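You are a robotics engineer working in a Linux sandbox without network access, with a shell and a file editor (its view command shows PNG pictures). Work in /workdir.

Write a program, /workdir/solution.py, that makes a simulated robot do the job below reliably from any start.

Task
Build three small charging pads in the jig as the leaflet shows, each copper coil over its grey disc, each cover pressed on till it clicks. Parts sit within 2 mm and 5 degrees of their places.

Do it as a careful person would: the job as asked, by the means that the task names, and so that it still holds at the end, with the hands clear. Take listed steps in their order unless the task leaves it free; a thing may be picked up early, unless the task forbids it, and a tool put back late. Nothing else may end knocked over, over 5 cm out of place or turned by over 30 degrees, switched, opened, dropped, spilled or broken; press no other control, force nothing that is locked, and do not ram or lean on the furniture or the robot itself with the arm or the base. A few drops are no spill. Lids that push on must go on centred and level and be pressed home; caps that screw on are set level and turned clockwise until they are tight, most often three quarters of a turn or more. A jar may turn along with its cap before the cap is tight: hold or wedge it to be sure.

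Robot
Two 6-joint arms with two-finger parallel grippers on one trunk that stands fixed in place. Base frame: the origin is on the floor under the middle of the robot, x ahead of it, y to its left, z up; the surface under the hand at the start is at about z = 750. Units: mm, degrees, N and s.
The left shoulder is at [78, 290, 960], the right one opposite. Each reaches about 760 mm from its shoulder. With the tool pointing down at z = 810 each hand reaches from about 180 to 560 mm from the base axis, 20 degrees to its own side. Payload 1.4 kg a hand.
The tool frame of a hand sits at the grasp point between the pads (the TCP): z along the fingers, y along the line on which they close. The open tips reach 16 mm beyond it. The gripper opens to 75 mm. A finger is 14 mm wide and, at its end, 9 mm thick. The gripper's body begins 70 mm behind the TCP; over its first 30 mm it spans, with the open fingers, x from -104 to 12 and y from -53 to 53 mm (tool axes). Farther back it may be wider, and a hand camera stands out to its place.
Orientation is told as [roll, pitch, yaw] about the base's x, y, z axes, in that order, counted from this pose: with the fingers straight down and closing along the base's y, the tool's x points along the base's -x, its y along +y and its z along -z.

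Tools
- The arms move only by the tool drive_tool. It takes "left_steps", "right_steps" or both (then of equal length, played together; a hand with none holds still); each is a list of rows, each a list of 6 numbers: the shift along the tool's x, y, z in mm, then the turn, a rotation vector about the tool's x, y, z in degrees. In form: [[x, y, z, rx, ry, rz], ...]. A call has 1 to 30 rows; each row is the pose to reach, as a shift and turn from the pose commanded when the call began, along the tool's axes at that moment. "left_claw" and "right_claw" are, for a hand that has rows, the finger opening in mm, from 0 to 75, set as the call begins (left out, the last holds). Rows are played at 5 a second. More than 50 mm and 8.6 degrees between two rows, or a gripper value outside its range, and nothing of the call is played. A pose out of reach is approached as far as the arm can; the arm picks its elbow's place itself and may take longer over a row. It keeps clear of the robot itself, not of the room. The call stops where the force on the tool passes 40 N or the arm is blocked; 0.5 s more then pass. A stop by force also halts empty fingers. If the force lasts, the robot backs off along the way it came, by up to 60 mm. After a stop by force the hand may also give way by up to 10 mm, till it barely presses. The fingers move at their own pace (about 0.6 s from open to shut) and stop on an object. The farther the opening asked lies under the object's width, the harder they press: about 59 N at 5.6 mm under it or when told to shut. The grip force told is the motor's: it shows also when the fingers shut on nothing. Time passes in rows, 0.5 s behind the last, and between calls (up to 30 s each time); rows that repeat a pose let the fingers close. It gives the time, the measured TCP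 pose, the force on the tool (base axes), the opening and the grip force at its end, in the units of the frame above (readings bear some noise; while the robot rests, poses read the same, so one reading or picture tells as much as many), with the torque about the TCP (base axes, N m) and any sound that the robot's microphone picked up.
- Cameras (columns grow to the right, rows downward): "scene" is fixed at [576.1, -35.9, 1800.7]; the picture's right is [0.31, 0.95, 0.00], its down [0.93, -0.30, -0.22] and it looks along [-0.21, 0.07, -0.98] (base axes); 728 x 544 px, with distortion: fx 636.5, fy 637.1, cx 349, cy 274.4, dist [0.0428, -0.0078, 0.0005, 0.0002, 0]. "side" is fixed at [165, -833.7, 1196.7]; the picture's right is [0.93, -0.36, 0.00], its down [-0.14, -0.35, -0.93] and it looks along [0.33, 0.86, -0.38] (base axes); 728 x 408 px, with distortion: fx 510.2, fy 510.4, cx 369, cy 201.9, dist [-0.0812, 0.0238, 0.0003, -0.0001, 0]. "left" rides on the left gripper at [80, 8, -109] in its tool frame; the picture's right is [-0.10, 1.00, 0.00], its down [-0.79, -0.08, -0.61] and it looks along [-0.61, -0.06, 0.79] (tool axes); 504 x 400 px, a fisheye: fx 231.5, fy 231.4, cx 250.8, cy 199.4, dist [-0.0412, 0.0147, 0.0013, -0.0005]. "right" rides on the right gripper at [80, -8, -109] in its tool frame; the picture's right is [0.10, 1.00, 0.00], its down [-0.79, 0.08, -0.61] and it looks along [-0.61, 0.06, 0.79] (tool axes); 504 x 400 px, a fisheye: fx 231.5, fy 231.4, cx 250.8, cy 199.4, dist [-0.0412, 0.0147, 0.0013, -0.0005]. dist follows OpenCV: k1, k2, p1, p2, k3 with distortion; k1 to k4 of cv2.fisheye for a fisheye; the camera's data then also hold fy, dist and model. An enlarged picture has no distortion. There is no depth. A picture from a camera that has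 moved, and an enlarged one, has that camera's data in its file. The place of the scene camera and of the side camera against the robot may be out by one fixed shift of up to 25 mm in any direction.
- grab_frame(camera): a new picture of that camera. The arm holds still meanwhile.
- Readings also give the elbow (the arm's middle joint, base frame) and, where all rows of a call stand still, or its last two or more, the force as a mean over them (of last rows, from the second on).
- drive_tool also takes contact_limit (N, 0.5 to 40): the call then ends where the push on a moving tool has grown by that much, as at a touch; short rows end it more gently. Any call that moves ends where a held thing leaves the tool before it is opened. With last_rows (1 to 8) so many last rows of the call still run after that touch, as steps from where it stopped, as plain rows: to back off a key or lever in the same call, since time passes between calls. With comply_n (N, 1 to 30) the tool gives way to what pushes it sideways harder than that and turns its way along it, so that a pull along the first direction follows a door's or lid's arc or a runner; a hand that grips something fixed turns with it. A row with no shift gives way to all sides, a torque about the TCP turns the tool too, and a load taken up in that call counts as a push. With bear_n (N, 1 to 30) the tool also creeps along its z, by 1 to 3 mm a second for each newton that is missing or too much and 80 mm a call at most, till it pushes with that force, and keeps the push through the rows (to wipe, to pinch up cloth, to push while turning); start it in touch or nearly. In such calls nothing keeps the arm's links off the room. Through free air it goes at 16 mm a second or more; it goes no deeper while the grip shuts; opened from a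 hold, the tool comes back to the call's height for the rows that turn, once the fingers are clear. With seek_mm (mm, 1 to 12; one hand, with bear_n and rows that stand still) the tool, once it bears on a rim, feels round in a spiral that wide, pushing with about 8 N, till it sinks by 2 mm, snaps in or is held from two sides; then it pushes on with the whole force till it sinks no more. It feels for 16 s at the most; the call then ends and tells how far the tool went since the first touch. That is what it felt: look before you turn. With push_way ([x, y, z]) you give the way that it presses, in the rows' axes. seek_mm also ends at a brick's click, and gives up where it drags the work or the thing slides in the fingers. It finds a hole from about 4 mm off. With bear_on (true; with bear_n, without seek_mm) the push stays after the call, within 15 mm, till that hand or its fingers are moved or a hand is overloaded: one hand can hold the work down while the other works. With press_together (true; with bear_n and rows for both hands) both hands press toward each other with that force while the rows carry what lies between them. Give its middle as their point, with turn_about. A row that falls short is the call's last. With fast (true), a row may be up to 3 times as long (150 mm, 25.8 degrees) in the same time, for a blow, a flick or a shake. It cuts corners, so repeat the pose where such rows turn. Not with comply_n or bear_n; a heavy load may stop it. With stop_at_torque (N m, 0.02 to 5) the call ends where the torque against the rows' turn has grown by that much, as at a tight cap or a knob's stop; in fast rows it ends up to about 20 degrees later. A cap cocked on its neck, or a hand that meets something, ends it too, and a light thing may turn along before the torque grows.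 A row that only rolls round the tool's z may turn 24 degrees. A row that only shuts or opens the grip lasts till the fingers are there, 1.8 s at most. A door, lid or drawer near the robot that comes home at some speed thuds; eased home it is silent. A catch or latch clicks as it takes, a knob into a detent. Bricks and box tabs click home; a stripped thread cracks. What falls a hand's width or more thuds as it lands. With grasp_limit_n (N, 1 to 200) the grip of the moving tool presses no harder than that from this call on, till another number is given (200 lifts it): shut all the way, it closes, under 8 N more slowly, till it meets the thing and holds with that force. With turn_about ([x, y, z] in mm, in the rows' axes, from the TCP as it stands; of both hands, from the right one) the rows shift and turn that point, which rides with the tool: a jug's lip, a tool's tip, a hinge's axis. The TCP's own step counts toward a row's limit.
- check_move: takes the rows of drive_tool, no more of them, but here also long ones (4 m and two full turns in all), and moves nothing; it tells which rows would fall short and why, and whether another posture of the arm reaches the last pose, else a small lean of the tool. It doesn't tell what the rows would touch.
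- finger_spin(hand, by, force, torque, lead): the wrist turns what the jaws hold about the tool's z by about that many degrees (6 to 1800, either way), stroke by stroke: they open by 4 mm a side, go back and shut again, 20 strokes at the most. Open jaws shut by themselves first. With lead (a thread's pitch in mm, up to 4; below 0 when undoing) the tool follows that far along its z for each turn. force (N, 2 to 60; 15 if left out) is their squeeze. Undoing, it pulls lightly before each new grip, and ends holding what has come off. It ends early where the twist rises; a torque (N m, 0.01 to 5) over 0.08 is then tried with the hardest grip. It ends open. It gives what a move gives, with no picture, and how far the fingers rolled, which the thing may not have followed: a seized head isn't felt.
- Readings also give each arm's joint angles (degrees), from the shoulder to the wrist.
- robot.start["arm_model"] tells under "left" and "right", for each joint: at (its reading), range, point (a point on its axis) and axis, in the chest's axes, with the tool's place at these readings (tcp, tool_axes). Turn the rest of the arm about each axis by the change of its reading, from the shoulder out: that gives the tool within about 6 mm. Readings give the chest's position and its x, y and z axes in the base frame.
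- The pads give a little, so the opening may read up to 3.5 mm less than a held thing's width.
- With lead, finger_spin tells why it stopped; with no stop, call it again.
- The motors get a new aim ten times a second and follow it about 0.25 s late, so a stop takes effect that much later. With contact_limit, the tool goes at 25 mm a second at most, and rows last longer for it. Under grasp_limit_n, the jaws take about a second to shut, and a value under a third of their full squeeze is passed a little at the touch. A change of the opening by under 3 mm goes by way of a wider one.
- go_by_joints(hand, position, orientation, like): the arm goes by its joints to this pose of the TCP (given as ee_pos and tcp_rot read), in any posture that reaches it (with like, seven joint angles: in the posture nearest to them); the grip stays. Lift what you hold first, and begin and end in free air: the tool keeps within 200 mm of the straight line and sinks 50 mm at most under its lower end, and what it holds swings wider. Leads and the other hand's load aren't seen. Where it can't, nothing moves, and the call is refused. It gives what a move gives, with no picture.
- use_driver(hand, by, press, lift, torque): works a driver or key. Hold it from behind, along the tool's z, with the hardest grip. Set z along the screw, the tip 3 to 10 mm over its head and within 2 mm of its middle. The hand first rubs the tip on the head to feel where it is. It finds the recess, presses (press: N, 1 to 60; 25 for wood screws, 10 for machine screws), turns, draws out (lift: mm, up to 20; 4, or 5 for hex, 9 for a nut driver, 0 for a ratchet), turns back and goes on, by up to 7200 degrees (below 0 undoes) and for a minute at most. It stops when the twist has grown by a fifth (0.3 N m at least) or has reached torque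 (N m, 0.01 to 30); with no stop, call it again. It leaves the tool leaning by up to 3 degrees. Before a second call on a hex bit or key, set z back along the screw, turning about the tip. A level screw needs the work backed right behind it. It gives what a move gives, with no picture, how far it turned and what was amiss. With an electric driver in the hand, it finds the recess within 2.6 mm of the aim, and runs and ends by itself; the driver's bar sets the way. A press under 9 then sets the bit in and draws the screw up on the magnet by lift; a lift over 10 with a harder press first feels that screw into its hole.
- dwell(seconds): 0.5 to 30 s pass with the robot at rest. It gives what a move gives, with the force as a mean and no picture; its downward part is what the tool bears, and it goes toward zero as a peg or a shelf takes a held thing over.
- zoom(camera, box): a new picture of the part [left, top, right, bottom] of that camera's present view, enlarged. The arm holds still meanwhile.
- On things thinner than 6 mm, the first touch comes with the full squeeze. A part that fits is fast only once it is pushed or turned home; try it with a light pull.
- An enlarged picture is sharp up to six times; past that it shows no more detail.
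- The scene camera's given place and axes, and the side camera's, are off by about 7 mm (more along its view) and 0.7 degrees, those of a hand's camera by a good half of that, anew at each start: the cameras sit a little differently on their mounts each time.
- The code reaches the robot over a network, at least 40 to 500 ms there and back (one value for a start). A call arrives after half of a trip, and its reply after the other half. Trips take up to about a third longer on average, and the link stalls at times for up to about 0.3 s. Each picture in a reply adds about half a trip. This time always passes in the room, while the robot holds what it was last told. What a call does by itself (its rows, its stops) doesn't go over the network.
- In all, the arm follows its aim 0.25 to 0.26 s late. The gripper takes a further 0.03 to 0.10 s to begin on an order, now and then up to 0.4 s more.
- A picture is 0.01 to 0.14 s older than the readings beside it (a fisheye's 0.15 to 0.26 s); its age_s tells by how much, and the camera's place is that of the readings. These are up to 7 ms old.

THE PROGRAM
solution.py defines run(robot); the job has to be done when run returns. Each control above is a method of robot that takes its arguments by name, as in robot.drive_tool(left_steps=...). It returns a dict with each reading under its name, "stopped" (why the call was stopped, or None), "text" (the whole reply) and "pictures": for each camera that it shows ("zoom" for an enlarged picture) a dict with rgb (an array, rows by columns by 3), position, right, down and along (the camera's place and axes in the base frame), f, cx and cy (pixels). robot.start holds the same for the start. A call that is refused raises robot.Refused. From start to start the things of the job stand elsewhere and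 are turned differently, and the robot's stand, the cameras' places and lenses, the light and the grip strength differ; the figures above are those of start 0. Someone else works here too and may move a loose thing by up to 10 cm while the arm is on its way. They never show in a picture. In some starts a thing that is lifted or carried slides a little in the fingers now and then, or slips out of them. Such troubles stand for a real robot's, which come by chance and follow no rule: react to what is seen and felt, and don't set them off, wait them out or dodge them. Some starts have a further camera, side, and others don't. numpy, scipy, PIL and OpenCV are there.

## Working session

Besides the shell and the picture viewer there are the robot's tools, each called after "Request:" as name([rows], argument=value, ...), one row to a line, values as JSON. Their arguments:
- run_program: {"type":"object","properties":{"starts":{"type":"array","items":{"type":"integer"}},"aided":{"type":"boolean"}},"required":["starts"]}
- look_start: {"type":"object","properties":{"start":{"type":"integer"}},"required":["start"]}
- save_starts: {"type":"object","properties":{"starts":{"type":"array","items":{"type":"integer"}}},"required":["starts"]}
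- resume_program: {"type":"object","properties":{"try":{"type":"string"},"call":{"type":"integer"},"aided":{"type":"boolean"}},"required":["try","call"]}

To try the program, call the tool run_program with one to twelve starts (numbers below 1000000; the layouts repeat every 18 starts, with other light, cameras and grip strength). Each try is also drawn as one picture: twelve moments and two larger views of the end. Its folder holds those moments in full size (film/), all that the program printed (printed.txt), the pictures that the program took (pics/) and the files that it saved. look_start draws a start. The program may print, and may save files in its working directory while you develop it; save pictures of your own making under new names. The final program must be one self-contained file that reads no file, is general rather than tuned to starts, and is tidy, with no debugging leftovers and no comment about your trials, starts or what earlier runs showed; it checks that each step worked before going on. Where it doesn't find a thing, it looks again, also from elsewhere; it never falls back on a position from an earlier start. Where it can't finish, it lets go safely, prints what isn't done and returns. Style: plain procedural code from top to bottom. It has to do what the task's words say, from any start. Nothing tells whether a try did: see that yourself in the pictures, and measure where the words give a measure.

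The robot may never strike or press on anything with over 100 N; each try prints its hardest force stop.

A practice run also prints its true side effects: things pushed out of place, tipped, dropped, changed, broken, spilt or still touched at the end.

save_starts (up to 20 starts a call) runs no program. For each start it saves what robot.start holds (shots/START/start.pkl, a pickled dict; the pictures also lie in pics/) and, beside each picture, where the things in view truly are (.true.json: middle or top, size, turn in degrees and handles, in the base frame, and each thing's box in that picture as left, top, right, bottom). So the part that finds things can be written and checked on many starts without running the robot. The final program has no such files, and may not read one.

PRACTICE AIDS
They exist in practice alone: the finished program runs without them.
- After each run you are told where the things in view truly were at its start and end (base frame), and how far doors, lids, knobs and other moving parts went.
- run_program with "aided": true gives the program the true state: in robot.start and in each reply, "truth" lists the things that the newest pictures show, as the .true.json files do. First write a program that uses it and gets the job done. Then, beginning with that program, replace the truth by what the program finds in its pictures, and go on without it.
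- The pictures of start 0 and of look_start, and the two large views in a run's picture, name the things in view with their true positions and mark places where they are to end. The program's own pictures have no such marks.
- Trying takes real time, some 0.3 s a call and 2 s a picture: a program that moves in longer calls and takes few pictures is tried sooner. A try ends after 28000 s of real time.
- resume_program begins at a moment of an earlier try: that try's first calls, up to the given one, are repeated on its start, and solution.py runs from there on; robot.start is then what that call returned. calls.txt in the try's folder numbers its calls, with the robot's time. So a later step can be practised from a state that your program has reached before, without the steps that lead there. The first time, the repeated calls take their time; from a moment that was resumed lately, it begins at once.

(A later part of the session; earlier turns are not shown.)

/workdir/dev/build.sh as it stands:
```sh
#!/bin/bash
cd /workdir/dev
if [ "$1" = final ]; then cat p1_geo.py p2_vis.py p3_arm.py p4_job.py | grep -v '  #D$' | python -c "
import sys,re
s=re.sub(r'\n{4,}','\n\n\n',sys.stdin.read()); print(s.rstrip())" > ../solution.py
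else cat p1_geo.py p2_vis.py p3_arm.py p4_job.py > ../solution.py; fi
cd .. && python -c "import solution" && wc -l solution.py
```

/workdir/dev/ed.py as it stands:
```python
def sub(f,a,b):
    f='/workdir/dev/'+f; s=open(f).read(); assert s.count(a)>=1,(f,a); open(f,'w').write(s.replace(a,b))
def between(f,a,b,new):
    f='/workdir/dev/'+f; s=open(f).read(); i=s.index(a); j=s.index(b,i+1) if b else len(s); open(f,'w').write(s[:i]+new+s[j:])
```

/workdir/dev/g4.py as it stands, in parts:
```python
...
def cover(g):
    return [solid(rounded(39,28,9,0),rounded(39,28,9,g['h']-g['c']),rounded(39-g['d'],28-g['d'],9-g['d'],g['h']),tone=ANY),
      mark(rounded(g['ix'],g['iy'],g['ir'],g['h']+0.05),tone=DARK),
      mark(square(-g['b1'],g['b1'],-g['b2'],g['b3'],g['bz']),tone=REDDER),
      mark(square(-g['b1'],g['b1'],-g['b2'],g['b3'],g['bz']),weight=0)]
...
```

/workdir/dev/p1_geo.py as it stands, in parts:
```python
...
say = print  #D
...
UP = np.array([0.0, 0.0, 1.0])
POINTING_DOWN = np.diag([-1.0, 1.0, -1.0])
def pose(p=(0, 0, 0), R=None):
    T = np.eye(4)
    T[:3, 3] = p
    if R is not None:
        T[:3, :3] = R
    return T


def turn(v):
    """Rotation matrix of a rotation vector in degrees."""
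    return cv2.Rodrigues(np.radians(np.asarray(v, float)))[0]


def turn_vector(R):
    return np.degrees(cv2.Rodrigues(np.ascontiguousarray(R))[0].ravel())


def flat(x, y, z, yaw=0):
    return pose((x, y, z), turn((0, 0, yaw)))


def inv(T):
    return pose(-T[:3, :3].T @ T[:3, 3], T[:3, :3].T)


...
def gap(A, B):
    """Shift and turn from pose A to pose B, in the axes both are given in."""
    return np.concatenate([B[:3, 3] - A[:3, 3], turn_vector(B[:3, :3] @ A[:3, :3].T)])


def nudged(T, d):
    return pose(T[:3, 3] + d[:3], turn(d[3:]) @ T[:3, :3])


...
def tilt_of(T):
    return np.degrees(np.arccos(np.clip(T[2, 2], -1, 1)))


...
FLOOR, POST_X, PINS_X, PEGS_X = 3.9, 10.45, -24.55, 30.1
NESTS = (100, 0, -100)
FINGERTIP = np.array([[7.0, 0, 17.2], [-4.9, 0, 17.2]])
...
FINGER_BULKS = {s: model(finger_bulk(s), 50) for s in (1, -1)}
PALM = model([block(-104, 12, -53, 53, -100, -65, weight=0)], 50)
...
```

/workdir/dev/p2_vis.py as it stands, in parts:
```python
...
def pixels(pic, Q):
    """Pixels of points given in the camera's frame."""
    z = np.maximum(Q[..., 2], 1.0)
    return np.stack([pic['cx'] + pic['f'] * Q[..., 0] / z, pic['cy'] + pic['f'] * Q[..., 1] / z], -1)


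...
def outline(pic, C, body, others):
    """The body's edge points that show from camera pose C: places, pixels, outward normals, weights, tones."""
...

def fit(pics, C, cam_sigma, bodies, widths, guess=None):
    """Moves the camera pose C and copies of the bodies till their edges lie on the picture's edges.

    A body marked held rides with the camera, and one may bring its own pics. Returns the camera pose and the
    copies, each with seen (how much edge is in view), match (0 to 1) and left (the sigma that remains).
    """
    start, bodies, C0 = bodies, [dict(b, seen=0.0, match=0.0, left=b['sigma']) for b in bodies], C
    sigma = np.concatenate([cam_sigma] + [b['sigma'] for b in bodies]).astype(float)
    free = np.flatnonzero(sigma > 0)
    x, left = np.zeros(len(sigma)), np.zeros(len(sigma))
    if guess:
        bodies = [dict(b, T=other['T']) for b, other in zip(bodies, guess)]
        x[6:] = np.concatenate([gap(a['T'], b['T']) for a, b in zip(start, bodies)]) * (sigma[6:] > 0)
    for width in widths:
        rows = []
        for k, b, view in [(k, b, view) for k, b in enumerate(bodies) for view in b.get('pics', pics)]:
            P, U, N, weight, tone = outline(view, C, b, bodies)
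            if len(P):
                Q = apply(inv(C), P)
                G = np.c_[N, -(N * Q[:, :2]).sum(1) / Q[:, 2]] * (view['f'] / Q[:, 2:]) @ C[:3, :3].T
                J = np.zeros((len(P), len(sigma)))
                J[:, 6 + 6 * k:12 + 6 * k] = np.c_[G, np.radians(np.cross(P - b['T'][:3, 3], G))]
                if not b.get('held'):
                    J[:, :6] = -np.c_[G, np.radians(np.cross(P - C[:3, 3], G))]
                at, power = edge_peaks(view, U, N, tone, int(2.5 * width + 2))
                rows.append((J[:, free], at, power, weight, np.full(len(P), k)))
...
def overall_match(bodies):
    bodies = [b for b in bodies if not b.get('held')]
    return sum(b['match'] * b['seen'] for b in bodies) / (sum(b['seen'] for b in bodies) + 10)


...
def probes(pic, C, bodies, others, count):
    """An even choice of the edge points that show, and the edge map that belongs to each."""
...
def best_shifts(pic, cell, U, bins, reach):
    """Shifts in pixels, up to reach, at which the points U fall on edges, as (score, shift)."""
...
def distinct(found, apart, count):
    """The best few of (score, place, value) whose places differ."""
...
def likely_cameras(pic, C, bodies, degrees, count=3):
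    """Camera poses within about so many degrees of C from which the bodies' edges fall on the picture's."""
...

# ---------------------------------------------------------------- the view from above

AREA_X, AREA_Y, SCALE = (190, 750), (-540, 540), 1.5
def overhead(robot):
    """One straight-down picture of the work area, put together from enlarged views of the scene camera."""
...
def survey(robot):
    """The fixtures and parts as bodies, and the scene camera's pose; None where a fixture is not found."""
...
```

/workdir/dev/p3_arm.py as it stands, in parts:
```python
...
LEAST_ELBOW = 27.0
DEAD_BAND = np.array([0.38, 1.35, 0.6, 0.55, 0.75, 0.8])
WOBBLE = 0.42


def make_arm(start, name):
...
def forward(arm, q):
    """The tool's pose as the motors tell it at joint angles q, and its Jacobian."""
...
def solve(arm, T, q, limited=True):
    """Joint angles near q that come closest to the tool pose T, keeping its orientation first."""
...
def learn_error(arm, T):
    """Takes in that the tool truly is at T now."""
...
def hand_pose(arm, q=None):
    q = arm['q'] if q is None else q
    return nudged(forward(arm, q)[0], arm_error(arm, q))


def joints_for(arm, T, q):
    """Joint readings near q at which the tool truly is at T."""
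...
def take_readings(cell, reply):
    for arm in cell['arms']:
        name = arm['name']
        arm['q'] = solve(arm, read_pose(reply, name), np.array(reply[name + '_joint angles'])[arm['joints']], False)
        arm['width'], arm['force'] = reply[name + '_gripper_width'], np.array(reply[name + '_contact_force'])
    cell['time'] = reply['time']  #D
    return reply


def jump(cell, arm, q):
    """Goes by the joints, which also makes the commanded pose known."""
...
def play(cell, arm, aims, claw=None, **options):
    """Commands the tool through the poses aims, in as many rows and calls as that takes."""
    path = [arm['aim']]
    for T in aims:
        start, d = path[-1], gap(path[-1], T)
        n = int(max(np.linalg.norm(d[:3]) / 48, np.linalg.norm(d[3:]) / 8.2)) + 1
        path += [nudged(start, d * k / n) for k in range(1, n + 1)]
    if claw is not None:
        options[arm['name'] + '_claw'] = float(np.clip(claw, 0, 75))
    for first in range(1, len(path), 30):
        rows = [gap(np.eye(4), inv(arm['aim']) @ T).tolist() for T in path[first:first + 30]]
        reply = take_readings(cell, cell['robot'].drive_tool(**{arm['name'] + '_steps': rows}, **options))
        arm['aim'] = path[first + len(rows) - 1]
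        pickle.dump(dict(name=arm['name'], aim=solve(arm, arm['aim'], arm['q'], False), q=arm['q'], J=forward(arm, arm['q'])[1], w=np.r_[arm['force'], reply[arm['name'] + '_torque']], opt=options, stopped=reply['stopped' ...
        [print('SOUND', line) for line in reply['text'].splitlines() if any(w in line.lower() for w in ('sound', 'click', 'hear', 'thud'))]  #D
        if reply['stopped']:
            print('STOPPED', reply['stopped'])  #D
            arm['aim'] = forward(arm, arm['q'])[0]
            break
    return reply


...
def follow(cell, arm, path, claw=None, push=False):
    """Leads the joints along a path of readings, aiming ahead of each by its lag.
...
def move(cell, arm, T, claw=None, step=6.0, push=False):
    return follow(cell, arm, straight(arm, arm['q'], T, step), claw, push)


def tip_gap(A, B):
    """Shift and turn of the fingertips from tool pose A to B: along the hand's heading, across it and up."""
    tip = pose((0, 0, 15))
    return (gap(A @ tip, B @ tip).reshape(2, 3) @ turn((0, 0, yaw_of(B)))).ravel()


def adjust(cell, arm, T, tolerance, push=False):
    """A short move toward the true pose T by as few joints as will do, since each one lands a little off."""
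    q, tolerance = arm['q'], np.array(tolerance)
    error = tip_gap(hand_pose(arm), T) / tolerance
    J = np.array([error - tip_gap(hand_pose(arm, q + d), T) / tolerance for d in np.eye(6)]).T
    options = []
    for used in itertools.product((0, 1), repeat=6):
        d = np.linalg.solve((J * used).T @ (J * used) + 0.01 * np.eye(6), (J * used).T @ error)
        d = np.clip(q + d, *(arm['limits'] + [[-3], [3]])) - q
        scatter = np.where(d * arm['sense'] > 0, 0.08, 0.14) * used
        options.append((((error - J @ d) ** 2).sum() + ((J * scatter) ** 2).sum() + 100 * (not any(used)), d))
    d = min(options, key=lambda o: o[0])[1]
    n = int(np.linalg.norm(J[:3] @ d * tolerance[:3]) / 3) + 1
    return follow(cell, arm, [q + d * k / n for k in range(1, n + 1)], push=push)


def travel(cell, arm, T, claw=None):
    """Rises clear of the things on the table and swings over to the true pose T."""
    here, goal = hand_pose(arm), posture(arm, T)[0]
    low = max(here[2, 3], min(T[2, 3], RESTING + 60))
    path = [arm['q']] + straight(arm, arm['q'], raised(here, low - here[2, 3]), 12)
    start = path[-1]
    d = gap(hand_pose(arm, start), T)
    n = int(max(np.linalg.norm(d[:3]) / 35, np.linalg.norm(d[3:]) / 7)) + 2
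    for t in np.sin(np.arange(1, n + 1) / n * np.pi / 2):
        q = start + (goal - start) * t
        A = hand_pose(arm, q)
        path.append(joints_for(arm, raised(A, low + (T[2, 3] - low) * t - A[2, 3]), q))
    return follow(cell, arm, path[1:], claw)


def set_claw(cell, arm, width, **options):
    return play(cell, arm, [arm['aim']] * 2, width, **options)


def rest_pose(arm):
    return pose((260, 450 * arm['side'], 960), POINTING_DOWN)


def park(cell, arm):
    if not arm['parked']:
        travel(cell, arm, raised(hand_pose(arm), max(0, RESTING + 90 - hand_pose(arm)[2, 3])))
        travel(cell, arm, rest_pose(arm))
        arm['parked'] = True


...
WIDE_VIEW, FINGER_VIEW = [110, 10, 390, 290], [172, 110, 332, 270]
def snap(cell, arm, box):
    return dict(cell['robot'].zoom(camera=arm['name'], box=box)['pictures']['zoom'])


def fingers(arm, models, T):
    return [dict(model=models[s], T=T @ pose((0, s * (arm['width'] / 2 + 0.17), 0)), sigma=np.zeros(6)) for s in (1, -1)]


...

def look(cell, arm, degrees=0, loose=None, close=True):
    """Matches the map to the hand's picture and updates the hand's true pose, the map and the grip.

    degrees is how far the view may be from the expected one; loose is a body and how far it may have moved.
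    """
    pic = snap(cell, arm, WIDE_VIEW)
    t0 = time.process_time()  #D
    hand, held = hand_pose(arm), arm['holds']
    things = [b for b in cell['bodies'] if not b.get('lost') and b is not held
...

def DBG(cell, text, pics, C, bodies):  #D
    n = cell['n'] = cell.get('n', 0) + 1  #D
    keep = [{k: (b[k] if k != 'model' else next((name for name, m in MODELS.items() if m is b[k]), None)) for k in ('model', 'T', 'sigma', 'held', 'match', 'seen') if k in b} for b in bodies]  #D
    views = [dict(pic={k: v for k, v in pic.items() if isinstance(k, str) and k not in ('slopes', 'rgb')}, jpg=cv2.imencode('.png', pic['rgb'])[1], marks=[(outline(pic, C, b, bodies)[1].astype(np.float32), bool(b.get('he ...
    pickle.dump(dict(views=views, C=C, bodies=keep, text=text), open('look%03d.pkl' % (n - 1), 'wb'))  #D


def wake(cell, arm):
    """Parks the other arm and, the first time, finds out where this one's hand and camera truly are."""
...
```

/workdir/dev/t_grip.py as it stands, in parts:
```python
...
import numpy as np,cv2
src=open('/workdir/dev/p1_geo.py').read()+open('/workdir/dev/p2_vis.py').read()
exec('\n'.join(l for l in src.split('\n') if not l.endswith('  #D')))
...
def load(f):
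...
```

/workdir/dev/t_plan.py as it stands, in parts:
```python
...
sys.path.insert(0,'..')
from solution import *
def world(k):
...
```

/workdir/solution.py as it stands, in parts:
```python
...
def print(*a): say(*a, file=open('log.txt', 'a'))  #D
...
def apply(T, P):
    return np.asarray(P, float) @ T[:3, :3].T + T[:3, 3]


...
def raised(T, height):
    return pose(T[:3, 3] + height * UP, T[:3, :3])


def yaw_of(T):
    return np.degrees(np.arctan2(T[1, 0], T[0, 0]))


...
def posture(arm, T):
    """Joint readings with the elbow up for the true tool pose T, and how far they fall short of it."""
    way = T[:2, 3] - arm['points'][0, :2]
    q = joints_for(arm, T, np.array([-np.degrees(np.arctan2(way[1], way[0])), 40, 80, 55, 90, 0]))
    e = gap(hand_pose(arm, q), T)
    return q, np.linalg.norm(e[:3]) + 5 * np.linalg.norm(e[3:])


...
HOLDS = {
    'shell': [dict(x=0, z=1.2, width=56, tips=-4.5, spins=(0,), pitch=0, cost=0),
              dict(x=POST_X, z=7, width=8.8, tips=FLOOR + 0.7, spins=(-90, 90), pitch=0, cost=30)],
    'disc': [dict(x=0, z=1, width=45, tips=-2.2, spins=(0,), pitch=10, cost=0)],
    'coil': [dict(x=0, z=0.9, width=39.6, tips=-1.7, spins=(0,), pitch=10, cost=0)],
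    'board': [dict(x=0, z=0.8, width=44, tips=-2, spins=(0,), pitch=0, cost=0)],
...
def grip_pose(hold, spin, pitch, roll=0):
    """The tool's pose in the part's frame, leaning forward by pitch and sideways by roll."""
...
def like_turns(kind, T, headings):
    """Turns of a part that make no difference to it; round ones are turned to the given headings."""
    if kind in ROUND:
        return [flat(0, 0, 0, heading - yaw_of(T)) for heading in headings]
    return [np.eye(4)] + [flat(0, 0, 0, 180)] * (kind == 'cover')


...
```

```bash
cd /workdir/dev; ./build.sh; cat > t_far.py <<'E'
from t_plan import *
import solution
def ok(arm,T,least):
    arm['limits'][0,2]=least-6; q,short=posture(arm,raised(T,6)); return short<.5 and q[2]>least
for k in range(18):
    cell=world(k); s=''
    for kind in ('shell','cover'):
        for p in sorted([b for b in cell['bodies'] if b['kind']==kind],key=lambda b:b['T'][0,3])[1:]:
            arm=cell['arms'][p['T'][1,3]<0]; res=[]
            for least in (33,20):
                best=None
                for roll in range(0,24):
                    for S,pitch,sg in itertools.product(like_turns(kind,p['T'],[0]),(0,15,30),(1,-1)):
                        G=grip_pose(HOLDS[kind][0],0,pitch,roll*sg)
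                        if np.linalg.norm(apply(p['T']@S@G,(-45,0,-240))[:2]-arm['points'][0,:2])<570 and ok(arm,p['T']@S@G,least): best=(roll,pitch); break
                    if best: break
                res.append(best)
            if res[0]!=(0,0): s+=' | %s (%d,%d) yaw %d %s'%(kind,*p['T'][:2,3],yaw_of(p['T']),res)
    print(k,s)
E
OMP_NUM_THREADS=1 python t_far.py
```

```text
1137 solution.pyTraceback (most recent call last):
  File "/workdir/dev/t_far.py", line 9, in <module>
    arm=cell['arms'][p['T'][1,3]<0]; res=[]
        ~~~~~~~~~~~~^^^^^^^^^^^^^^^
TypeError: list indices must be integers or slices, not numpy.bool
```

```bash
cd /workdir/dev; sed -i "s/\[p\['T'\]\[1,3\]<0\]/[int(p['T'][1,3]<0)]/" t_far.py; time OMP_NUM_THREADS=1 python t_far.py
```

```text
real	0m6.566s
user	0m6.431s
sys	0m0.112s
```

```bash
cd /workdir/dev; tail -18 log.txt; rm log.txt; echo "print = say" >> /dev/null; sed -i 's/^from solution import \*/from solution import *\nprint=say/' t_plan.py
```

```text
0 
1  | shell (588,312) yaw 84 [(0, 30), (0, 15)] | cover (609,-302) yaw 98 [(4, 30), (3, 30)]
2  | shell (604,332) yaw 93 [(5, 15), (4, 0)] | cover (598,-303) yaw 93 [(4, 0), (2, 0)]
3  | shell (581,387) yaw 95 [(1, 15), (0, 15)] | cover (660,-274) yaw 93 [(18, 0), (16, 15)]
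4 
5  | cover (604,-370) yaw 91 [(4, 30), (3, 0)]
6 
7  | shell (622,330) yaw 90 [(9, 15), (8, 15)]
8 
9 
10  | shell (601,301) yaw 80 [(2, 30), (0, 30)]
11 
12 
13  | shell (638,246) yaw 80 [(12, 30), (11, 15)] | cover (586,-381) yaw 91 [(0, 30), (0, 0)]
14  | cover (628,-264) yaw 90 [(10, 15), (9, 15)]
15 
16  | shell (616,235) yaw 91 [(8, 0), (6, 0)]
17 
```

```bash
cd /workdir; df -h . | tail -1; du -sh runs/018_start0 runs; ls runs/018_start0 | grep -v look | head -30; python - <<'E'
import pickle
f=open('/workdir/runs/018_start0/moves.pkl','rb')
while True:
    m=pickle.load(f)
    if 'heard' in m['text']: print(m['text']); break
E
```

```text
/dev/vda        252G  2.9G   79G   4% /
304M	runs/018_start0
1.2G	runs
calls.txt
cp_1005.pkl
cp_1103.pkl
cp_114.pkl
cp_171.pkl
cp_234.pkl
cp_286.pkl
cp_373.pkl
cp_435.pkl
cp_519.pkl
cp_578.pkl
cp_658.pkl
cp_729.pkl
cp_793.pkl
cp_856.pkl
cp_943.pkl
film
film.png
follows.pkl
log.txt
moves.pkl
pics
printed.txt
solution.py
top.pkl
time: 935.3
left_ee_pos: [284.1, 462.1, 960.5]
left_tcp_rot: [-2.2, 1.8, 0.7]
left_contact_force: [0.4, -0.4, -0.1]
left_torque: [-0.01, 0.04, 0.01]
left_gripper_width: 50.4
left_gripper_force: 0.1
left_joint angles: [-31.8, 11.7, 0.0, 96.5, 74.5, 89.0, -31.0]
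left_elbow: [123.4, 339.3, 1219.2]
right_ee_pos: [350.6, 103.6, 791.6]
right_tcp_rot: [0.0, -4.6, 1.1]
right_contact_force: [7.7, 10.0, 4.7]
right_torque: [-0.25, 0.13, 0.04]
right_gripper_width: 55.6
right_gripper_force: 14.1
right_joint angles: [51.5, 66.6, 0.0, 44.0, 66.5, 93.5, 50.3]
right_elbow: [221.3, -95.4, 1066.6]
right joints allow a turn about the tool's z of: [60.0, -170.0]
chest position: [0.1, 0.1, 960.1]
chest axes: [[1.0, 0.0, 0.0001], [0.0, 1.0, 0.0], [-0.0001, 0.0, 1.0]]
heard: snap
```

```bash
cd /workdir/dev; cp p3_arm.py p3_old.txt; cp p4_job.py p4_old.txt; python - <<'E'
from ed import *
sub('p2_vis.py','def fit(pics, C, cam_sigma, bodies, widths, guess=None):','def fit(pics, C, cam_sigma, bodies, widths, guess=None, hiders=()):')
sub('p2_vis.py','outline(view, C, b, bodies)\n','outline(view, C, b, [*bodies, *hiders])\n')
sub('p2_vis.py','''# ---------------------------------------------------------------- the view from above
''','''def refit(pics, C, body, hiders, reach=0, turns=()):
    """The best fit of one body, from where it is taken to be and from places up to reach away at these turns."""
    pic, q, found = pics[0], apply(inv(C), body['T'][:3, 3]), []
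    for d in turns:
        turned = dict(body, T=nudged(body['T'], np.r_[0, 0, 0, d]))
        P, bins = probes(pic, C, [turned], hiders + [turned], 150)
        if len(P) > 20:
            for score, shift in best_shifts(pic, 2, pixels(pic, apply(inv(C), P)), bins, [reach * pic['f'] / q[2]] * 2):
                ray = C[:3, :3] @ (q + np.r_[shift * q[2] / pic['f'], 0])
                place = C[:3, 3] + ray * (body['T'][2, 3] - C[2, 3]) / ray[2]
                found.append((score, np.r_[place, np.array(d) / 3], pose(place, turned['T'][:3, :3])))
    fits = [fit(pics, C, np.zeros(6), [dict(body, T=T)], (6, 4, 2.5, 1.5, 1, 1), hiders=hiders)[1][0]
            for T in [body['T']] + distinct(found, 2.5, 5)]
    return max(fits, key=lambda b: b['match'] * b['seen'] / (b['seen'] + 10) + 0.02 * (b is fits[0]))


# ---------------------------------------------------------------- the view from above
''')
E
cat > t_ver.py <<'E'
import t_grip as t, sys,time,re
from t_grip import *
TILTS=[(0,0,0),(10,0,0),(-10,0,0),(0,10,0),(0,-10,0)]
for run in sorted(glob.glob('/workdir/runs/018*')):
    n=kind=None
    for line in open(run+'/log.txt'):
        if line.startswith('=='): kind=line.split()[1]; nest=int(line.split('nest ')[1][0])
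        if 'look ' in line: n=int(line.split()[1])
        if 'placed' in line:
            pics,C,B=load(f'{run}/look{n:03d}.pkl'); C,B=fit(pics,C,np.array([10,10,10,3,3,3.]),B,(3,2,1.5,1))
            jig=[b for b in B if b['kind']=='jig'][0]; seat=jig['T']@flat(0,NESTS[nest],0)
            near=lambda k: min([b for b in B if b['kind']==k],key=lambda b:np.linalg.norm(b['T'][:3,3]-seat[:3,3]))
            part=near(kind)
            if kind!='shell':
                x,z=dict(disc=(POST_X,FLOOR),coil=(POST_X,FLOOR+2),board=(PINS_X,FLOOR),cover=(0,2.4))[kind]; seat=near('shell')['T']@flat(x,0,z)
            t0=time.time(); b=refit(pics,C,dict(part,T=pose(seat[:3,3],flat(0,0,0,yaw_of(part['T']))[:3,:3]),sigma=np.array([2,2,2,4,4,2.])),[o for o in B if o is not part and not (o['kind'] and o['kind']!='jig' and o['T'][2,3]<part['T'][2,3])],10,TILTS)
            print(run[-1],n,kind,'%.2f'%b['match'],b['T'][:3,3]-seat[:3,3],np.degrees(b['T'][:2,2]),'%.1fs'%(time.time()-t0))
E
OMP_NUM_THREADS=1 python t_ver.py | sed -E 's/ +/ /g'
```

```text
0 21 shell 0.58 [ 0.06 -0.19 0.09] [0.15 0.13] 1.2s
0 33 shell 0.63 [ 0.43 -0.43 0.23] [-0.01 -0.01] 0.7s
0 47 shell 0.60 [-0.06 0.15 0.12] [ 0.08 -0.06] 0.7s
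0 58 disc 0.50 [ 1.66 -0.36 -1.56] [-1.2 0.29] 0.4s
0 78 disc 0.49 [ 0.81 0.12 -1.66] [-1.11 -0.03] 0.4s
0 91 disc 0.47 [ 1.29 -0.22 -0.98] [-0.89 0.02] 0.5s
0 107 coil 0.57 [ 0.02 -0.2 -0.25] [-2.01 0.84] 0.5s
0 119 coil 0.57 [-0.34 -0.53 -0.02] [-1.88 0.66] 0.4s
0 137 coil 0.58 [2.59 1.04 3.16] [7.14 3.57] 0.4s
0 152 board 0.56 [-0.13 0.24 0.1 ] [-0.6 -0.04] 0.5s
0 163 board 0.60 [ 0.37 -0.27 0.08] [-0.64 0.12] 0.6s
0 174 board 0.56 [-0.16 -0.24 0.23] [-0.73 0.01] 0.5s
0 194 cover 0.75 [ 0.04 -0.17 -0.14] [0.46 0.43] 0.7s
0 207 cover 0.75 [ 0.05 -0.09 0.06] [0.39 0.31] 0.7s
0 228 cover 0.76 [-0.18 -0.42 1.11] [0.1 0.36] 0.7s
6 24 shell 0.60 [ 0.5 -0.27 0.05] [-0.04 -0.04] 0.7s
6 42 shell 0.59 [ 0.45 -0.34 0.17] [-0.06 -0.13] 0.7s
6 55 shell 0.54 [ 0.49 -0.09 0.19] [-0.22 -0.1 ] 0.8s
6 67 disc 0.47 [ 1.62 -0.01 -1.82] [-1.27 0.17] 0.7s
6 87 disc 0.53 [ 2.38 -1.89 5.07] [ 9.52 -7.63] 0.4s
6 104 disc 0.43 [ 0.95 0.06 -0.47] [-0.49 -0.14] 0.8s
6 118 coil 0.54 [ 0.12 -0.09 -0.16] [-1.89 0.18] 0.4s
6 137 coil 0.53 [2.49 0.39 4.64] [ 9.37 -5.41] 0.7s
6 159 coil 0.55 [ 0.58 0.08 -0.49] [-2.33 0.37] 0.4s
6 170 board 0.59 [ 0.38 -0.26 0.22] [-0.75 -0.09] 0.5s
6 182 board 0.56 [ 0.14 -0.3 0.17] [-0.79 -0.09] 0.6s
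6 197 board 0.57 [0.18 0.21 0.51] [-0.3 0.23] 0.6s
6 210 cover 0.73 [0.07 0. 0.16] [0.42 0.22] 0.9s
6 229 cover 0.74 [-0.17 -0.19 4.15] [ 4.41 -3.78] 0.9s
6 242 cover 0.74 [ 0.19 -0.04 -0.27] [0.33 0.06] 0.8s
9 18 shell 0.60 [ 0.32 -0.2 0.34] [0.02 0.06] 1.1s
9 30 shell 0.52 [-0.23 0.1 0.28] [ 0.28 -0.07] 0.8s
```

```bash
cd /workdir/dev; python - <<'E'
from ed import *
# ---- slips and sounds
sub('p3_arm.py','''        arm['width'], arm['force'] = reply[name + '_gripper_width'], np.array(reply[name + '_contact_force'])
''','''        arm['width'] = reply[name + '_gripper_width']
        arm['force'] = np.array(reply[name + '_contact_force'])  #D
        if arm['holds'] and arm['width'] < HOLDS[arm['holds']['kind']]['width'] - 6:
            print('NOTE slipped', arm['holds']['kind'], arm['width'], reply['time'], hand_pose(arm)[:3, 3])  #D
            arm['holds']['T'], arm['holds']['lost'], arm['holds'] = hand_pose(arm) @ arm['grip'], True, None
    cell['snaps'] += any(line.startswith('heard') and 'snap' in line for line in reply.get('text', '').splitlines())
''')
sub('p3_arm.py',"""for w in ('sound', 'click', 'hear', 'thud'))]""","""for w in ('sound', 'click', 'hear', 'thud'))]""")
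between('p3_arm.py','def tip_gap(A, B):','def travel(','''def tip_gap(A, B):
    """Shift and turn of the fingertips from tool pose A to B: along the hand's heading, across it and up."""
    tip = pose((0, 0, 15))
    return (gap(A @ tip, B @ tip).reshape(2, 3) @ turn((0, 0, yaw_of(B)))).ravel()


def miss(arm, q, T, hover=0):
    """The way from joint angles q to the true pose T, or to the place hover above T on the shoulder's arc."""
    error = tip_gap(hand_pose(arm, q), T)
    if hover:
        arc = tip_gap(hand_pose(arm, q + SHOULDER), T) - error
        error[:2] -= error[2] * arc[:2] / arc[2]
        error[2] += hover
    return error


def adjust(cell, arm, T, tolerance, hover=0, push=False):
    """A short move toward the true pose T by as few joints as will do, since each one lands a little off."""
    q, tolerance = arm['q'], np.array(tolerance)
    error = miss(arm, q, T, hover) / tolerance
    J = np.array([error - miss(arm, q + d, T, hover) / tolerance for d in np.eye(6)]).T
    options = []
    for used in itertools.product((0, 1), repeat=6):
        d = np.linalg.solve((J * used).T @ (J * used) + 0.01 * np.eye(6), (J * used).T @ error)
        d = np.clip(q + d, *(arm['limits'] + [[-3], [3]])) - q
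        scatter = np.where(d * arm['sense'] > 0, 0.08, 0.14) * used
        options.append((((error - J @ d) ** 2).sum() + ((J * scatter) ** 2).sum() + 100 * (not any(used)), d))
    d = min(options, key=lambda o: o[0])[1]
    n = int(np.linalg.norm(J[:3] @ d * tolerance[:3]) / 3) + 1
    return follow(cell, arm, [q + d * k / n for k in range(1, n + 1)], push=push)


def swing(cell, arm, rise, push=False):
    """Raises or lowers the hand by the shoulder alone, whose arc no lag of any joint can bend."""
    q, n = arm['q'], int(abs(rise) / 2.5) + 1
    d = SHOULDER * rise / (forward(arm, q)[1][2] @ SHOULDER)
    return follow(cell, arm, [q + d * k / n for k in range(1, n + 1)], push=push)


''')
sub('p3_arm.py','WOBBLE = 0.42\n','WOBBLE = 0.42\nSHOULDER = np.eye(6)[1]\n')
between('p3_arm.py','def look(cell, arm','def DBG(','''def hand_bulk(arm, T):
    return fingers(arm, FINGER_BULKS, T) + [dict(model=PALM, T=T, sigma=np.zeros(6))]


def see_grip(arm, pics):
    """Finds how the part sits in the fingers now, searching wider where it has slid."""
    part, hand = arm['holds'], hand_pose(arm)
    body = dict(model=part['model'], T=hand @ arm['grip'], sigma=np.array([2, 2, 2, 4, 4, 3.0]))
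    best = refit(pics, hand @ arm['mount'], body, hand_bulk(arm, hand))
    if best['match'] < 0.9 * arm['grip match']:
        best = refit(pics, hand @ arm['mount'], body, hand_bulk(arm, hand), 15, [a * hand[:3, 1] for a in range(-32, 33, 8)])
    d = gap(hand @ arm['grip'], best['T'])  #D
    print('  NOTE grip changed', d, '%.2f %.2f' % (best['match'], arm['grip match'])) if np.abs(d[:3]).max() > 2 or np.abs(d[3:]).max() > 3 else 0  #D
    part['match'] = best['match']
    if best['match'] > 0.3:
        arm['grip'], arm['grip match'] = inv(hand) @ best['T'], max(best['match'], 0.97 * min(arm['grip match'], 0.6))


def look(cell, arm, degrees=0, loose=None, close=True):
    """Matches the map to the hand's pictures and updates the hand's true pose, the map and the grip.

    degrees is how far the view may be from the expected one; loose is a body and how far it may have moved.
    """
    pics = [snap(cell, arm, box) for box in [WIDE_VIEW] + [FINGER_VIEW] * bool(close or arm['holds'])]
    t0 = time.process_time()  #D
    hand, held = hand_pose(arm), arm['holds']
    if held:
        see_grip(arm, pics)
    things = [b for b in cell['bodies'] if not b.get('lost') and b is not held
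              and np.linalg.norm(b['T'][:2, 3] - hand[:2, 3]) < (400 if 'slots' in b else 230)]
    world = [dict(b, sigma=np.array(loose[1]) if loose and b is loose[0] else b['sigma']) for b in things]

    def scene_from(C):
        T = C @ inv(arm['mount'])
        riding = hand_bulk(arm, T) + ([dict(model=held['model'], T=T @ arm['grip'], sigma=np.zeros(6))] if held else [])
        return world + [dict(b, held=True) for b in riding]

    expected, fits = hand @ arm['mount'], []
    for reach in (degrees, 2 * degrees + 3):
        cameras = likely_cameras(pics[0], expected, scene_from(expected), reach) if reach else []
        spread = np.repeat([3 + 1.5 * reach, 0.8 + 0.3 * reach], 3)
        for C in cameras + [expected] * (not fits):
            fits.append(fit(pics[:1], C, spread, scene_from(C), (8, 5, 3, 1.5, 1) if reach else (6, 3, 1.5, 1)))
        C, bodies = max(fits, key=lambda f: overall_match(f[1]))
        if overall_match(bodies) > 0.5:
            break
    good = overall_match(bodies) > 0.33
    if good and len(pics) > 1:
        C, bodies = fit(pics, C, spread, scene_from(C), (5, 3, 2, 1.5, 1), bodies)
    print('  look %d %s %.2f' % (cell.get('n', 0), arm['name'][0], overall_match(bodies)), np.array([overall_match(f[1]) for f in fits]) if len(fits) > 1 else '', 'off', gap(hand, C @ inv(arm['mount'])), ' '.join('%s:%.2f/%d' % (b.get('kind', 'held')[:2], b['match'], b['seen']) for b in bodies if b['seen'] > 15), 'cpu %.1f' % (time.process_time() - t0))  #D
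    DBG(cell, '%.2f' % overall_match(bodies), pics, C, bodies)  #D
    if not good:
        return False
    learn_error(arm, C @ inv(arm['mount']))
    arm['view'] = pics, C
    for thing, b in zip(things, bodies):
        thing['seen'], thing['match'] = b['seen'], b['match']
        if b['match'] > 0.3:
            least = (0.3, 0.3, 0.3, 0.3, 0.3, 0.05 if 'slots' in thing else 0.3)
            thing['T'], thing['sigma'] = b['T'], np.where(thing['sigma'] > 0, np.maximum(b['left'], least), 0)
    return True


def inspect(cell, arm, part, reach):
    """Looks how a part lies that may be tilted and up to reach from where it is taken to be."""
    part['lost'] = True
    if look(cell, arm, 2):
        pics, C = arm['view']
        body = dict(part, sigma=np.array([2, 2, 2, 4, 4, 2.0]))
        turns = [(0, 0, 0), (10, 0, 0), (-10, 0, 0), (0, 10, 0), (0, -10, 0)]
        best = refit(pics, C, body, hand_bulk(arm, C @ inv(arm['mount'])), reach, turns)
        print('  inspect %.2f' % best['match'], gap(part['T'], best['T']))  #D
        if best['match'] > 0.33:
            part.update(T=best['T'], sigma=np.array([1, 1, 1, 2, 2, 1.0]), lost=False)
    return not part['lost']


''')
E
cat > p4_job.py <<'E'
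# ---------------------------------------------------------------- choosing a grip
# For each kind of part: the height at which the pads meet it, its width there, how high the fingertips end
# (and the upper one at most, where the hand leans sideways), the least pitch of the hand, how far above its
# seat it first meets what guides it, and the height at which it must be centred on that guide.

HOLDS = {
    'shell': dict(z=1.2, width=56, tips=-4.5, upper=-1.2, pitch=0, entry=4.7, mouth=2.7),
    'disc': dict(z=1, width=45, tips=-1.8, upper=0, pitch=10, entry=6.0, mouth=4.5),
    'coil': dict(z=0.9, width=40, tips=-1.4, upper=0, pitch=10, entry=4.0, mouth=2.6),
    'board': dict(z=0.8, width=44, tips=-1.8, upper=0, pitch=0, entry=5.4, mouth=4.0),
    'cover': dict(z=5.5, width=56, tips=1.5, upper=5, pitch=0, entry=2.4, mouth=1.0),
}
ROUND = ('disc', 'coil')
GRIP_FORCE = 22


def grip_pose(kind, pitch, skew=0, roll=0):
    """The tool's pose in the part's frame, leaning forward by pitch and sideways by roll, and turned by skew."""
    hold = HOLDS[kind]
    R = turn((0, 0, skew)) @ turn((roll, 0, 0)) @ turn((0, -pitch, 0)) @ POINTING_DOWN
    pad = np.array([1 + 3 * min(pitch / 12, 1), 0, 0])
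    tips = min(hold['tips'], hold['upper'] - abs(R[2, 1]) * hold['width'] / 2)
    pad[2] = (hold['z'] + ((FINGERTIP - pad) @ R[2]).min() - tips) / R[2, 2]
    return pose(hold['z'] * UP - R @ pad, R)


def like_turns(arm, kind, T, most):
    """Turns of a part at T that make no difference to it; a round one is turned to suit the arm."""
    if kind in ROUND:
        way = T[:2, 3] - arm['points'][0, :2]
        outward = np.degrees(np.arctan2(way[1], way[0]))
        return [flat(0, 0, 0, np.clip(outward, -limit, limit) - yaw_of(T)) for limit in most]
    return [np.eye(4)] + [flat(0, 0, 0, 180)] * (kind == 'cover')


def reaches(arm, T):
    if np.linalg.norm(apply(T, (-45, 0, -240))[:2] - arm['points'][0, :2]) > 570:
        return False
    q, short = posture(arm, raised(T, 12))
    return short < 0.5 and q[2] > LEAST_ELBOW + 6


def plan(cell, part, seat, askew=False):
    """The least slanted grip with which one arm both takes the part and reaches the seat, or None."""
    kind = part['kind']
    leans = [(pitch, 0, 0) for pitch in range(HOLDS[kind]['pitch'], 31, 5)]
    if askew:
        most = 12 if kind == 'cover' else 7
        leans += [(25, a * 2.0 * k, b * min(k, most)) for k in range(1, 13) for a in (1, -1) for b in (1, -1)]
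    options = [(lean[0] + abs(lean[1]) + np.linalg.norm(part['T'][:2, 3] - arm['points'][0, :2]) / 100, arm, lean)
               for arm in cell['arms'] for lean in leans]
    for cost, arm, lean in sorted(options, key=lambda o: o[0]):
        G = grip_pose(kind, *lean)
        for S in like_turns(arm, kind, part['T'], [35]):
            if reaches(arm, part['T'] @ S @ G):
                for seat_turn in like_turns(arm, kind, seat, [0, 30]):
                    if reaches(arm, seat @ seat_turn @ G):
                        return dict(cost=cost, arm=arm, lean=lean, G=G, turn=S, seat_turn=seat_turn)
    return None


# ---------------------------------------------------------------- taking and setting down

def servo(cell, arm, goal, tolerance, hover=0, tries=8):
    """Moves and looks till the hand is within tolerance of goal(), as miss counts it."""
    held = arm['holds']
    for attempt in range(tries + 1):
        error = miss(arm, arm['q'], goal(), hover)
        print('  servo', error)  #D
        if (np.abs(error) < np.array(tolerance) * (1 + 0.1 * attempt)).all():
            return True
        if attempt == tries or not adjust(cell, arm, goal(), tolerance, hover) or not look(cell, arm) or arm['holds'] is not held:
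            return False


def let_go(cell, arm):
    """Opens the fingers a little and draws the hand up."""
    if arm['holds']:
        arm['holds']['T'], arm['holds'] = hand_pose(arm) @ arm['grip'], None
    follow(cell, arm, [arm['q']])
    set_claw(cell, arm, arm['width'] + 7)
    move(cell, arm, raised(hand_pose(arm), 25), step=6)


def pick(cell, part, way):
    """Takes the part and lifts it clear; tells whether it is seen in the fingers."""
    arm, hold = way['arm'], HOLDS[part['kind']]
    part['T'] = part['T'] @ way['turn']
    free = part['sigma'][2] > 0

    def goal(height=0):
        return raised(part['T'] @ way['G'], height)

    def in_sight():
        return part['match'] > 0.3

    opening = hold['width'] + 14 + abs(way['lean'][1]) / 3
    travel(cell, arm, goal(55), opening)
    if not (look(cell, arm, 4, (part, (3, 3, free, 2 * free, 2 * free, 3)), close=False) and in_sight()):
        part['lost'] = True
        return False
    if not (move(cell, arm, goal(16), step=12) and look(cell, arm, 1.5) and in_sight()
            and servo(cell, arm, lambda: goal(16), (4, 3, 5, 3, 3, 4)) and in_sight()
            and servo(cell, arm, lambda: goal(free * max(0, 1.5 - hold['tips'])), (1.5, 1.0, 0.7, 0.8, 2, 2)) and in_sight()):
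        move(cell, arm, raised(hand_pose(arm), 25))
        return False
    if free and hold['tips'] < 1.5:
        move(cell, arm, goal(), push=True)
    set_claw(cell, arm, 0, grasp_limit_n=GRIP_FORCE)
    print('  closed', arm['width'])  #D
    if not -4 < arm['width'] - hold['width'] < 2 + abs(way['lean'][1]) / 2:
        set_claw(cell, arm, opening)
        move(cell, arm, raised(hand_pose(arm), 25))
        return False
    arm.update({'holds': part, 'grip': inv(hand_pose(arm)) @ part['T'], 'grip match': 1.0})
    move(cell, arm, raised(hand_pose(arm), 25), step=5)
    look(cell, arm, 1.5)
    print('  grip vs plan', gap(inv(way['G']), arm['grip']), 'width', arm['width'], 'tips %.2f' % tip_depth(arm))  #D
    return arm['holds'] is part


def tip_depth(arm):
    """How far the fingertips reach below the part in the hand."""
    tips = [FINGERTIP + (0, s * arm['width'] / 2, 0) for s in (1, -1)]
    return -apply(inv(arm['grip']), np.vstack(tips))[:, 2].min()


def seat_grip(arm, seat, G):
    """The tool's pose that sets the held part on the seat, as level as the arm's reach allows."""
    for share in np.linspace(0, 1, 6):
        slant = share * turn_vector(G[:3, :3] @ arm['grip'][:3, :3])
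        T = seat @ pose(R=turn(slant)) @ inv(arm['grip'])
        if T[2, 2] < -0.8 and posture(arm, raised(T, 8))[1] < 1:
            break
    return T


def bring_over(cell, arm, goal, height):
    """Carries the held part to height above goal(); tells whether it is still held and the place in sight."""
    for step in (lambda: travel(cell, arm, raised(goal(), 45)) and look(cell, arm, 4),
                 lambda: move(cell, arm, raised(goal(), height), step=12) and look(cell, arm, 1.5)):
        if not (step() and arm['holds']):
            return False
    return True


def insert(cell, arm, seat, G):
    """Lowers the held part onto its guide till it has gone in; tells whether it has."""
    kind = arm['holds']['kind']
    entry, mouth = HOLDS[kind]['entry'], HOLDS[kind]['mouth']
    tolerance = (0.55, 0.55, 1.5, 1.2, 1.5, 0.8)

    def goal(height=0):
        return raised(seat_grip(arm, seat(), G), height)

    def offset():
        return gap(seat(), hand_pose(arm) @ arm['grip'])

    if not bring_over(cell, arm, goal, entry + 10):
        return False
    for attempt in range(6):
        centred = servo(cell, arm, lambda: goal(mouth), tolerance, entry + 3.5 - mouth)
        if not arm['holds']:
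            return False
        lowest = 0 if kind in ('shell', 'cover') else max(0, tip_depth(arm))
        for depth in (2, 7) if centred else ():
            if depth == 2:
                swing(cell, arm, lowest - depth - offset()[2], push=True)
            else:
                adjust(cell, arm, goal(lowest - depth), tolerance, push=True)
            if not look(cell, arm) or not arm['holds']:
                return False
            aside, height = np.hypot(*offset()[:2]), offset()[2]
            print('  down', depth, offset(), 'lowest %.2f' % lowest, arm['force'])  #D
            if aside < 1.4 and height < (0.7 if kind == 'cover' else max(lowest + 0.8, mouth - 1)):
                return True
            if aside > 2.5:
                break
        if centred and aside < 1 and height < mouth + 0.5 and attempt > 0:
            return True
        swing(cell, arm, entry + 3.5 - offset()[2])
        if not look(cell, arm) or not arm['holds']:
            return False
    return False


def lies_on(part, seat):
    """Whether the part, as last inspected, lies flat on the seat; the map then takes it to be there."""
    d = gap(seat, part['T'])
    twist = 0 if part['kind'] in ROUND else (d[5] + 90) % 180 - 90
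    print('  placed', d, 'tilt %.1f' % tilt_of(part['T']))  #D
    if part.get('lost') or d[2] > 1.9 or np.hypot(d[0], d[1]) > 1.6 + max(0, -d[2]) or tilt_of(part['T']) > 4.5 or abs(twist) > 4:
        return False
    x, y = seat[:2, 3] + d[:2] * (part['kind'] != 'disc')
    part.update(T=flat(x, y, seat[2, 3], yaw_of(part['T'])), sigma=np.array([0.5, 0.5, 0, 0, 0, 0.4]))
    return True


def seat_of(cell, kind, k):
    if kind == 'shell':
        return cell['jig']['T'] @ flat(0, NESTS[k], 0.1)
    x, z = dict(disc=(POST_X, FLOOR), coil=(POST_X, FLOOR + 2), board=(PINS_X, FLOOR), cover=(0, 2.3))[kind]
    return cell['pads'][k]['shell']['T'] @ flat(x, 0, z)


def press_cover(cell, k, cover):
    """Presses the middle of a cover with shut fingers till it clicks."""
    def goal(height):
        return cover['T'] @ flat(0, 0, 0, 180 * (abs(yaw_of(cover['T'])) > 90)) @ pose((1, 0, 27 + height), POINTING_DOWN)

    arm, before = cell['arms'][k == 2], cell['snaps']
    if wake(cell, arm):
        travel(cell, arm, goal(35), 0)
        look(cell, arm, 4, close=False)
        for force in (12, 28):
            if cell['snaps'] == before and servo(cell, arm, lambda: goal(6), (1.5, 1.5, 2, 2, 2, 6)):
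                move(cell, arm, goal(-1), step=3, push=True)
                play(cell, arm, [arm['aim']] * 12, bear_n=force)
                print('  pressed', force, arm['force'])  #D
                jump(cell, arm, joints_for(arm, goal(25), arm['q']))
                look(cell, arm, 3)
        set_claw(cell, arm, 70)
        inspect(cell, arm, cover, 5)


def fetch_nearer(cell, part):
    """Moves a part that no straight grip reaches to an emptied place of its rack."""
    rack = part['tray']
    others = [b for b in cell['bodies'] if b['kind'] == part['kind'] and not b.get('lost')]
    for _, slot in rack['slots']:
        def seat():
            return rack['T'] @ slot @ way['seat_turn']

        way = plan(cell, part, rack['T'] @ slot, askew=True)
        if way and all(np.linalg.norm((b['T'] - seat())[:3, 3]) > 70 for b in others):
            arm = way['arm']
            print('== fetch', part['T'][:3, 3], arm['name'], way['lean'])  #D

            def goal(height=0):
                return raised(seat_grip(arm, seat(), way['G']), height)

            if wake(cell, arm) and pick(cell, part, way) and bring_over(cell, arm, goal, 12):
                servo(cell, arm, lambda: goal(5), (1.5, 1.5, 2, 2, 2, 2))
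                if arm['holds']:
                    move(cell, arm, goal(-2), step=3, push=True)
                    look(cell, arm)
                    let_go(cell, arm)
                    if inspect(cell, arm, part, 8) and tilt_of(part['T']) < 4:
                        part.update(T=flat(*part['T'][:2, 3], seat()[2, 3], yaw_of(part['T'])), sigma=np.array([1, 1, 0, 0, 0, 1.0]))
                        print('  placed', gap(seat(), part['T']))  #D
            return


def fit_part(cell, part, k):
    """Puts a part in its place in pad k, taking it up anew where it doesn't lie flat; tells whether it does."""
    kind, snaps = part['kind'], cell['snaps']
    for _ in range(5):
        if part.get('lost') and not find_again(cell, part):
            return False
        way = plan(cell, part, seat_of(cell, kind, k))
        if not way:
            fetch_nearer(cell, part)
            continue
        arm = way['arm']
        print('==', kind, part['T'][:3, 3], 'nest', k, arm['name'], way['lean'], cell['time'])  #D

        def seat():
            return seat_of(cell, kind, k) @ way['seat_turn']

        if not (wake(cell, arm) and pick(cell, part, way)):
            continue
        if not (insert(cell, arm, seat, way['G']) or arm['holds'] and insert(cell, arm, seat, way['G'])):
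            if arm['holds']:
                return False
            continue
        let_go(cell, arm)
        if inspect(cell, arm, part, 10) and kind == 'cover' and cell['snaps'] == snaps:
            d = gap(seat(), part['T'])
            if np.hypot(d[0], d[1]) < 1.2 and d[2] < 2.2:
                press_cover(cell, k, part)
        clicked = kind != 'cover' or cell['snaps'] > snaps or gap(seat(), part['T'])[2] < 0.5
        if clicked and lies_on(part, seat()):
            return True
    return False


def find_again(cell, part):
    print('FAIL lost', part['kind'])  #D
    for arm in cell['arms']:  #D
        park(cell, arm)  #D
    pickle.dump((overhead(cell['robot']), part['kind'], part['T']), open('lost%d.pkl' % cell['time'], 'wb'))  #D
    CHECKPOINT(cell)  #D
    return False


def next_pair(cell, parts, nests):
    """The part to fit next and its nest: the easiest pair of the best way to share the parts out."""
    ways = [[plan(cell, part, seat_of(cell, part['kind'], k)) for k in nests] for part in parts]
    costs = np.array([[way['cost'] if way else 100 for way in row] for row in ways])
    rows = range(len(nests))
    order = min(itertools.permutations(range(len(parts)), len(nests)), key=lambda o: (costs[o, rows] ** 2).sum())
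    k = int(np.argmin(costs[order, rows]))
    return order[k], nests[k]


def CHECKPOINT(cell):  #D
    pickle.dump({k: v for k, v in cell.items() if k != 'robot'} | dict(arms=[{k: v for k, v in a.items() if k != 'view'} for a in cell['arms']]), open('cp_%d.pkl' % cell['time'], 'wb'))  #D
    print('CHECKPOINT', cell['time'])  #D


def build(cell):
    """Goes through the leaflet's steps, each for all three pads."""
    for step, kind in enumerate(HOLDS):
        parts = [b for b in cell['bodies'] if b['kind'] == kind]
        nests = [k for k, pad in enumerate(cell['pads']) if len(pad) == step]
        while nests:
            i, k = next_pair(cell, parts, nests)
            part = parts.pop(i)
            nests.remove(k)
            if fit_part(cell, part, k):
                cell['pads'][k][kind] = part
            elif any(arm['holds'] for arm in cell['arms']):
                print('FAIL still held')  #D
                return
            CHECKPOINT(cell)  #D


def run(robot):
    cell = dict(robot=robot, arms=[make_arm(robot.start, name) for name in ('left', 'right')], pads=[{}, {}, {}], snaps=0)
    cell['loud'] = True  #D
    take_readings(cell, robot.start)
    for arm in cell['arms']:
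        jump(cell, arm, posture(arm, rest_pose(arm))[0])
        arm['parked'] = True
    cell['bodies'], cell['scene'] = survey(robot)
    cell['jig'] = next(b for b in cell['bodies'] if b['kind'] == 'jig')
    build(cell)
    for arm in cell['arms']:
        park(cell, arm)
    say([list(pad) for pad in cell['pads']], cell['snaps'])  #D
E
./build.sh; OMP_NUM_THREADS=1 python - <<'E'
from t_plan import *
for k in (1,2,3,5,7,10,13,14,16):
    cell=world(k); s=''
    for kind in ('shell','cover'):
        P=sorted([b for b in cell['bodies'] if b['kind']==kind],key=lambda b:b['T'][0,3])
        w=[plan(cell,P[2],seat_of(cell,kind,n)) for n in range(3)]; f=plan(cell,P[2],P[0]['T'],True)
        s+=' | %s %s %s %s'%(kind,[x and x['lean'][0] for x in w],f and f['lean'],f and '%.0f'%yaw_of(P[2]['T']@f['turn']@f['G']@pose(R=POINTING_DOWN)))
    print(k,s)
E
cat t_survey.py
```

```text
1328 solution.py
1  | shell [30, 30, 30] (25, 2.0, -1) 86 | cover [None, None, None] (25, 6.0, 3) -77
2  | shell [None, None, None] (25, -8.0, -4) 87 | cover [None, None, None] (25, 6.0, 3) -82
3  | shell [None, None, None] (25, -2.0, -1) 93 | cover [None, None, None] None None
5  | shell [0, 0, 20] (0, 0, 0) 89 | cover [None, None, None] (25, 6.0, 3) -84
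7  | shell [None, None, None] (25, -12.0, -6) 81 | cover [10, 0, 0] (0, 0, 0) 90
10  | shell [None, None, None] (25, -4.0, -2) 77 | cover [5, 0, 0] (0, 0, 0) 93
13  | shell [None, None, None] (25, -24.0, -7) 59 | cover [30, 30, 30] (25, 2.0, 1) -87
14  | shell [0, 0, 0] (0, 0, 0) 83 | cover [None, None, None] (25, -14.0, -7) 79
16  | shell [None, None, None] (25, -16.0, -7) 78 | cover [0, 0, 0] (0, 0, 0) 91
import sys,time
exec(open('p1_geo.py').read()+open('p2_vis.py').read())
from PIL import Image
class Fake:
    def __init__(s,k): s.start=pickle.load(open(f'../shots/{k}/start.pkl','rb'))
    def zoom(s,camera,box):
        c=s.start['pictures']['scene']; K=np.array([[c['f'],0,c['cx']],[0,c['fy'],c['cy']],[0,0,1]])
        z=728/(box[2]-box[0]); N=np.array([[c['f']*z,0,(c['cx']-box[0])*z],[0,c['f']*z,(c['cy']-box[1])*z],[0,0,1]])
        m=cv2.initUndistortRectifyMap(K,np.array(c['dist']),None,N,(728,544),cv2.CV_32FC1)
        return dict(pictures=dict(zoom=dict(c,rgb=cv2.remap(c['rgb'],*m,cv2.INTER_CUBIC),f=N[0,0],cx=N[0,2],cy=N[1,2])))
for k in map(int,sys.argv[1:]):
    t=time.time(); r=survey(Fake(k)); print(k,time.time()-t)
```

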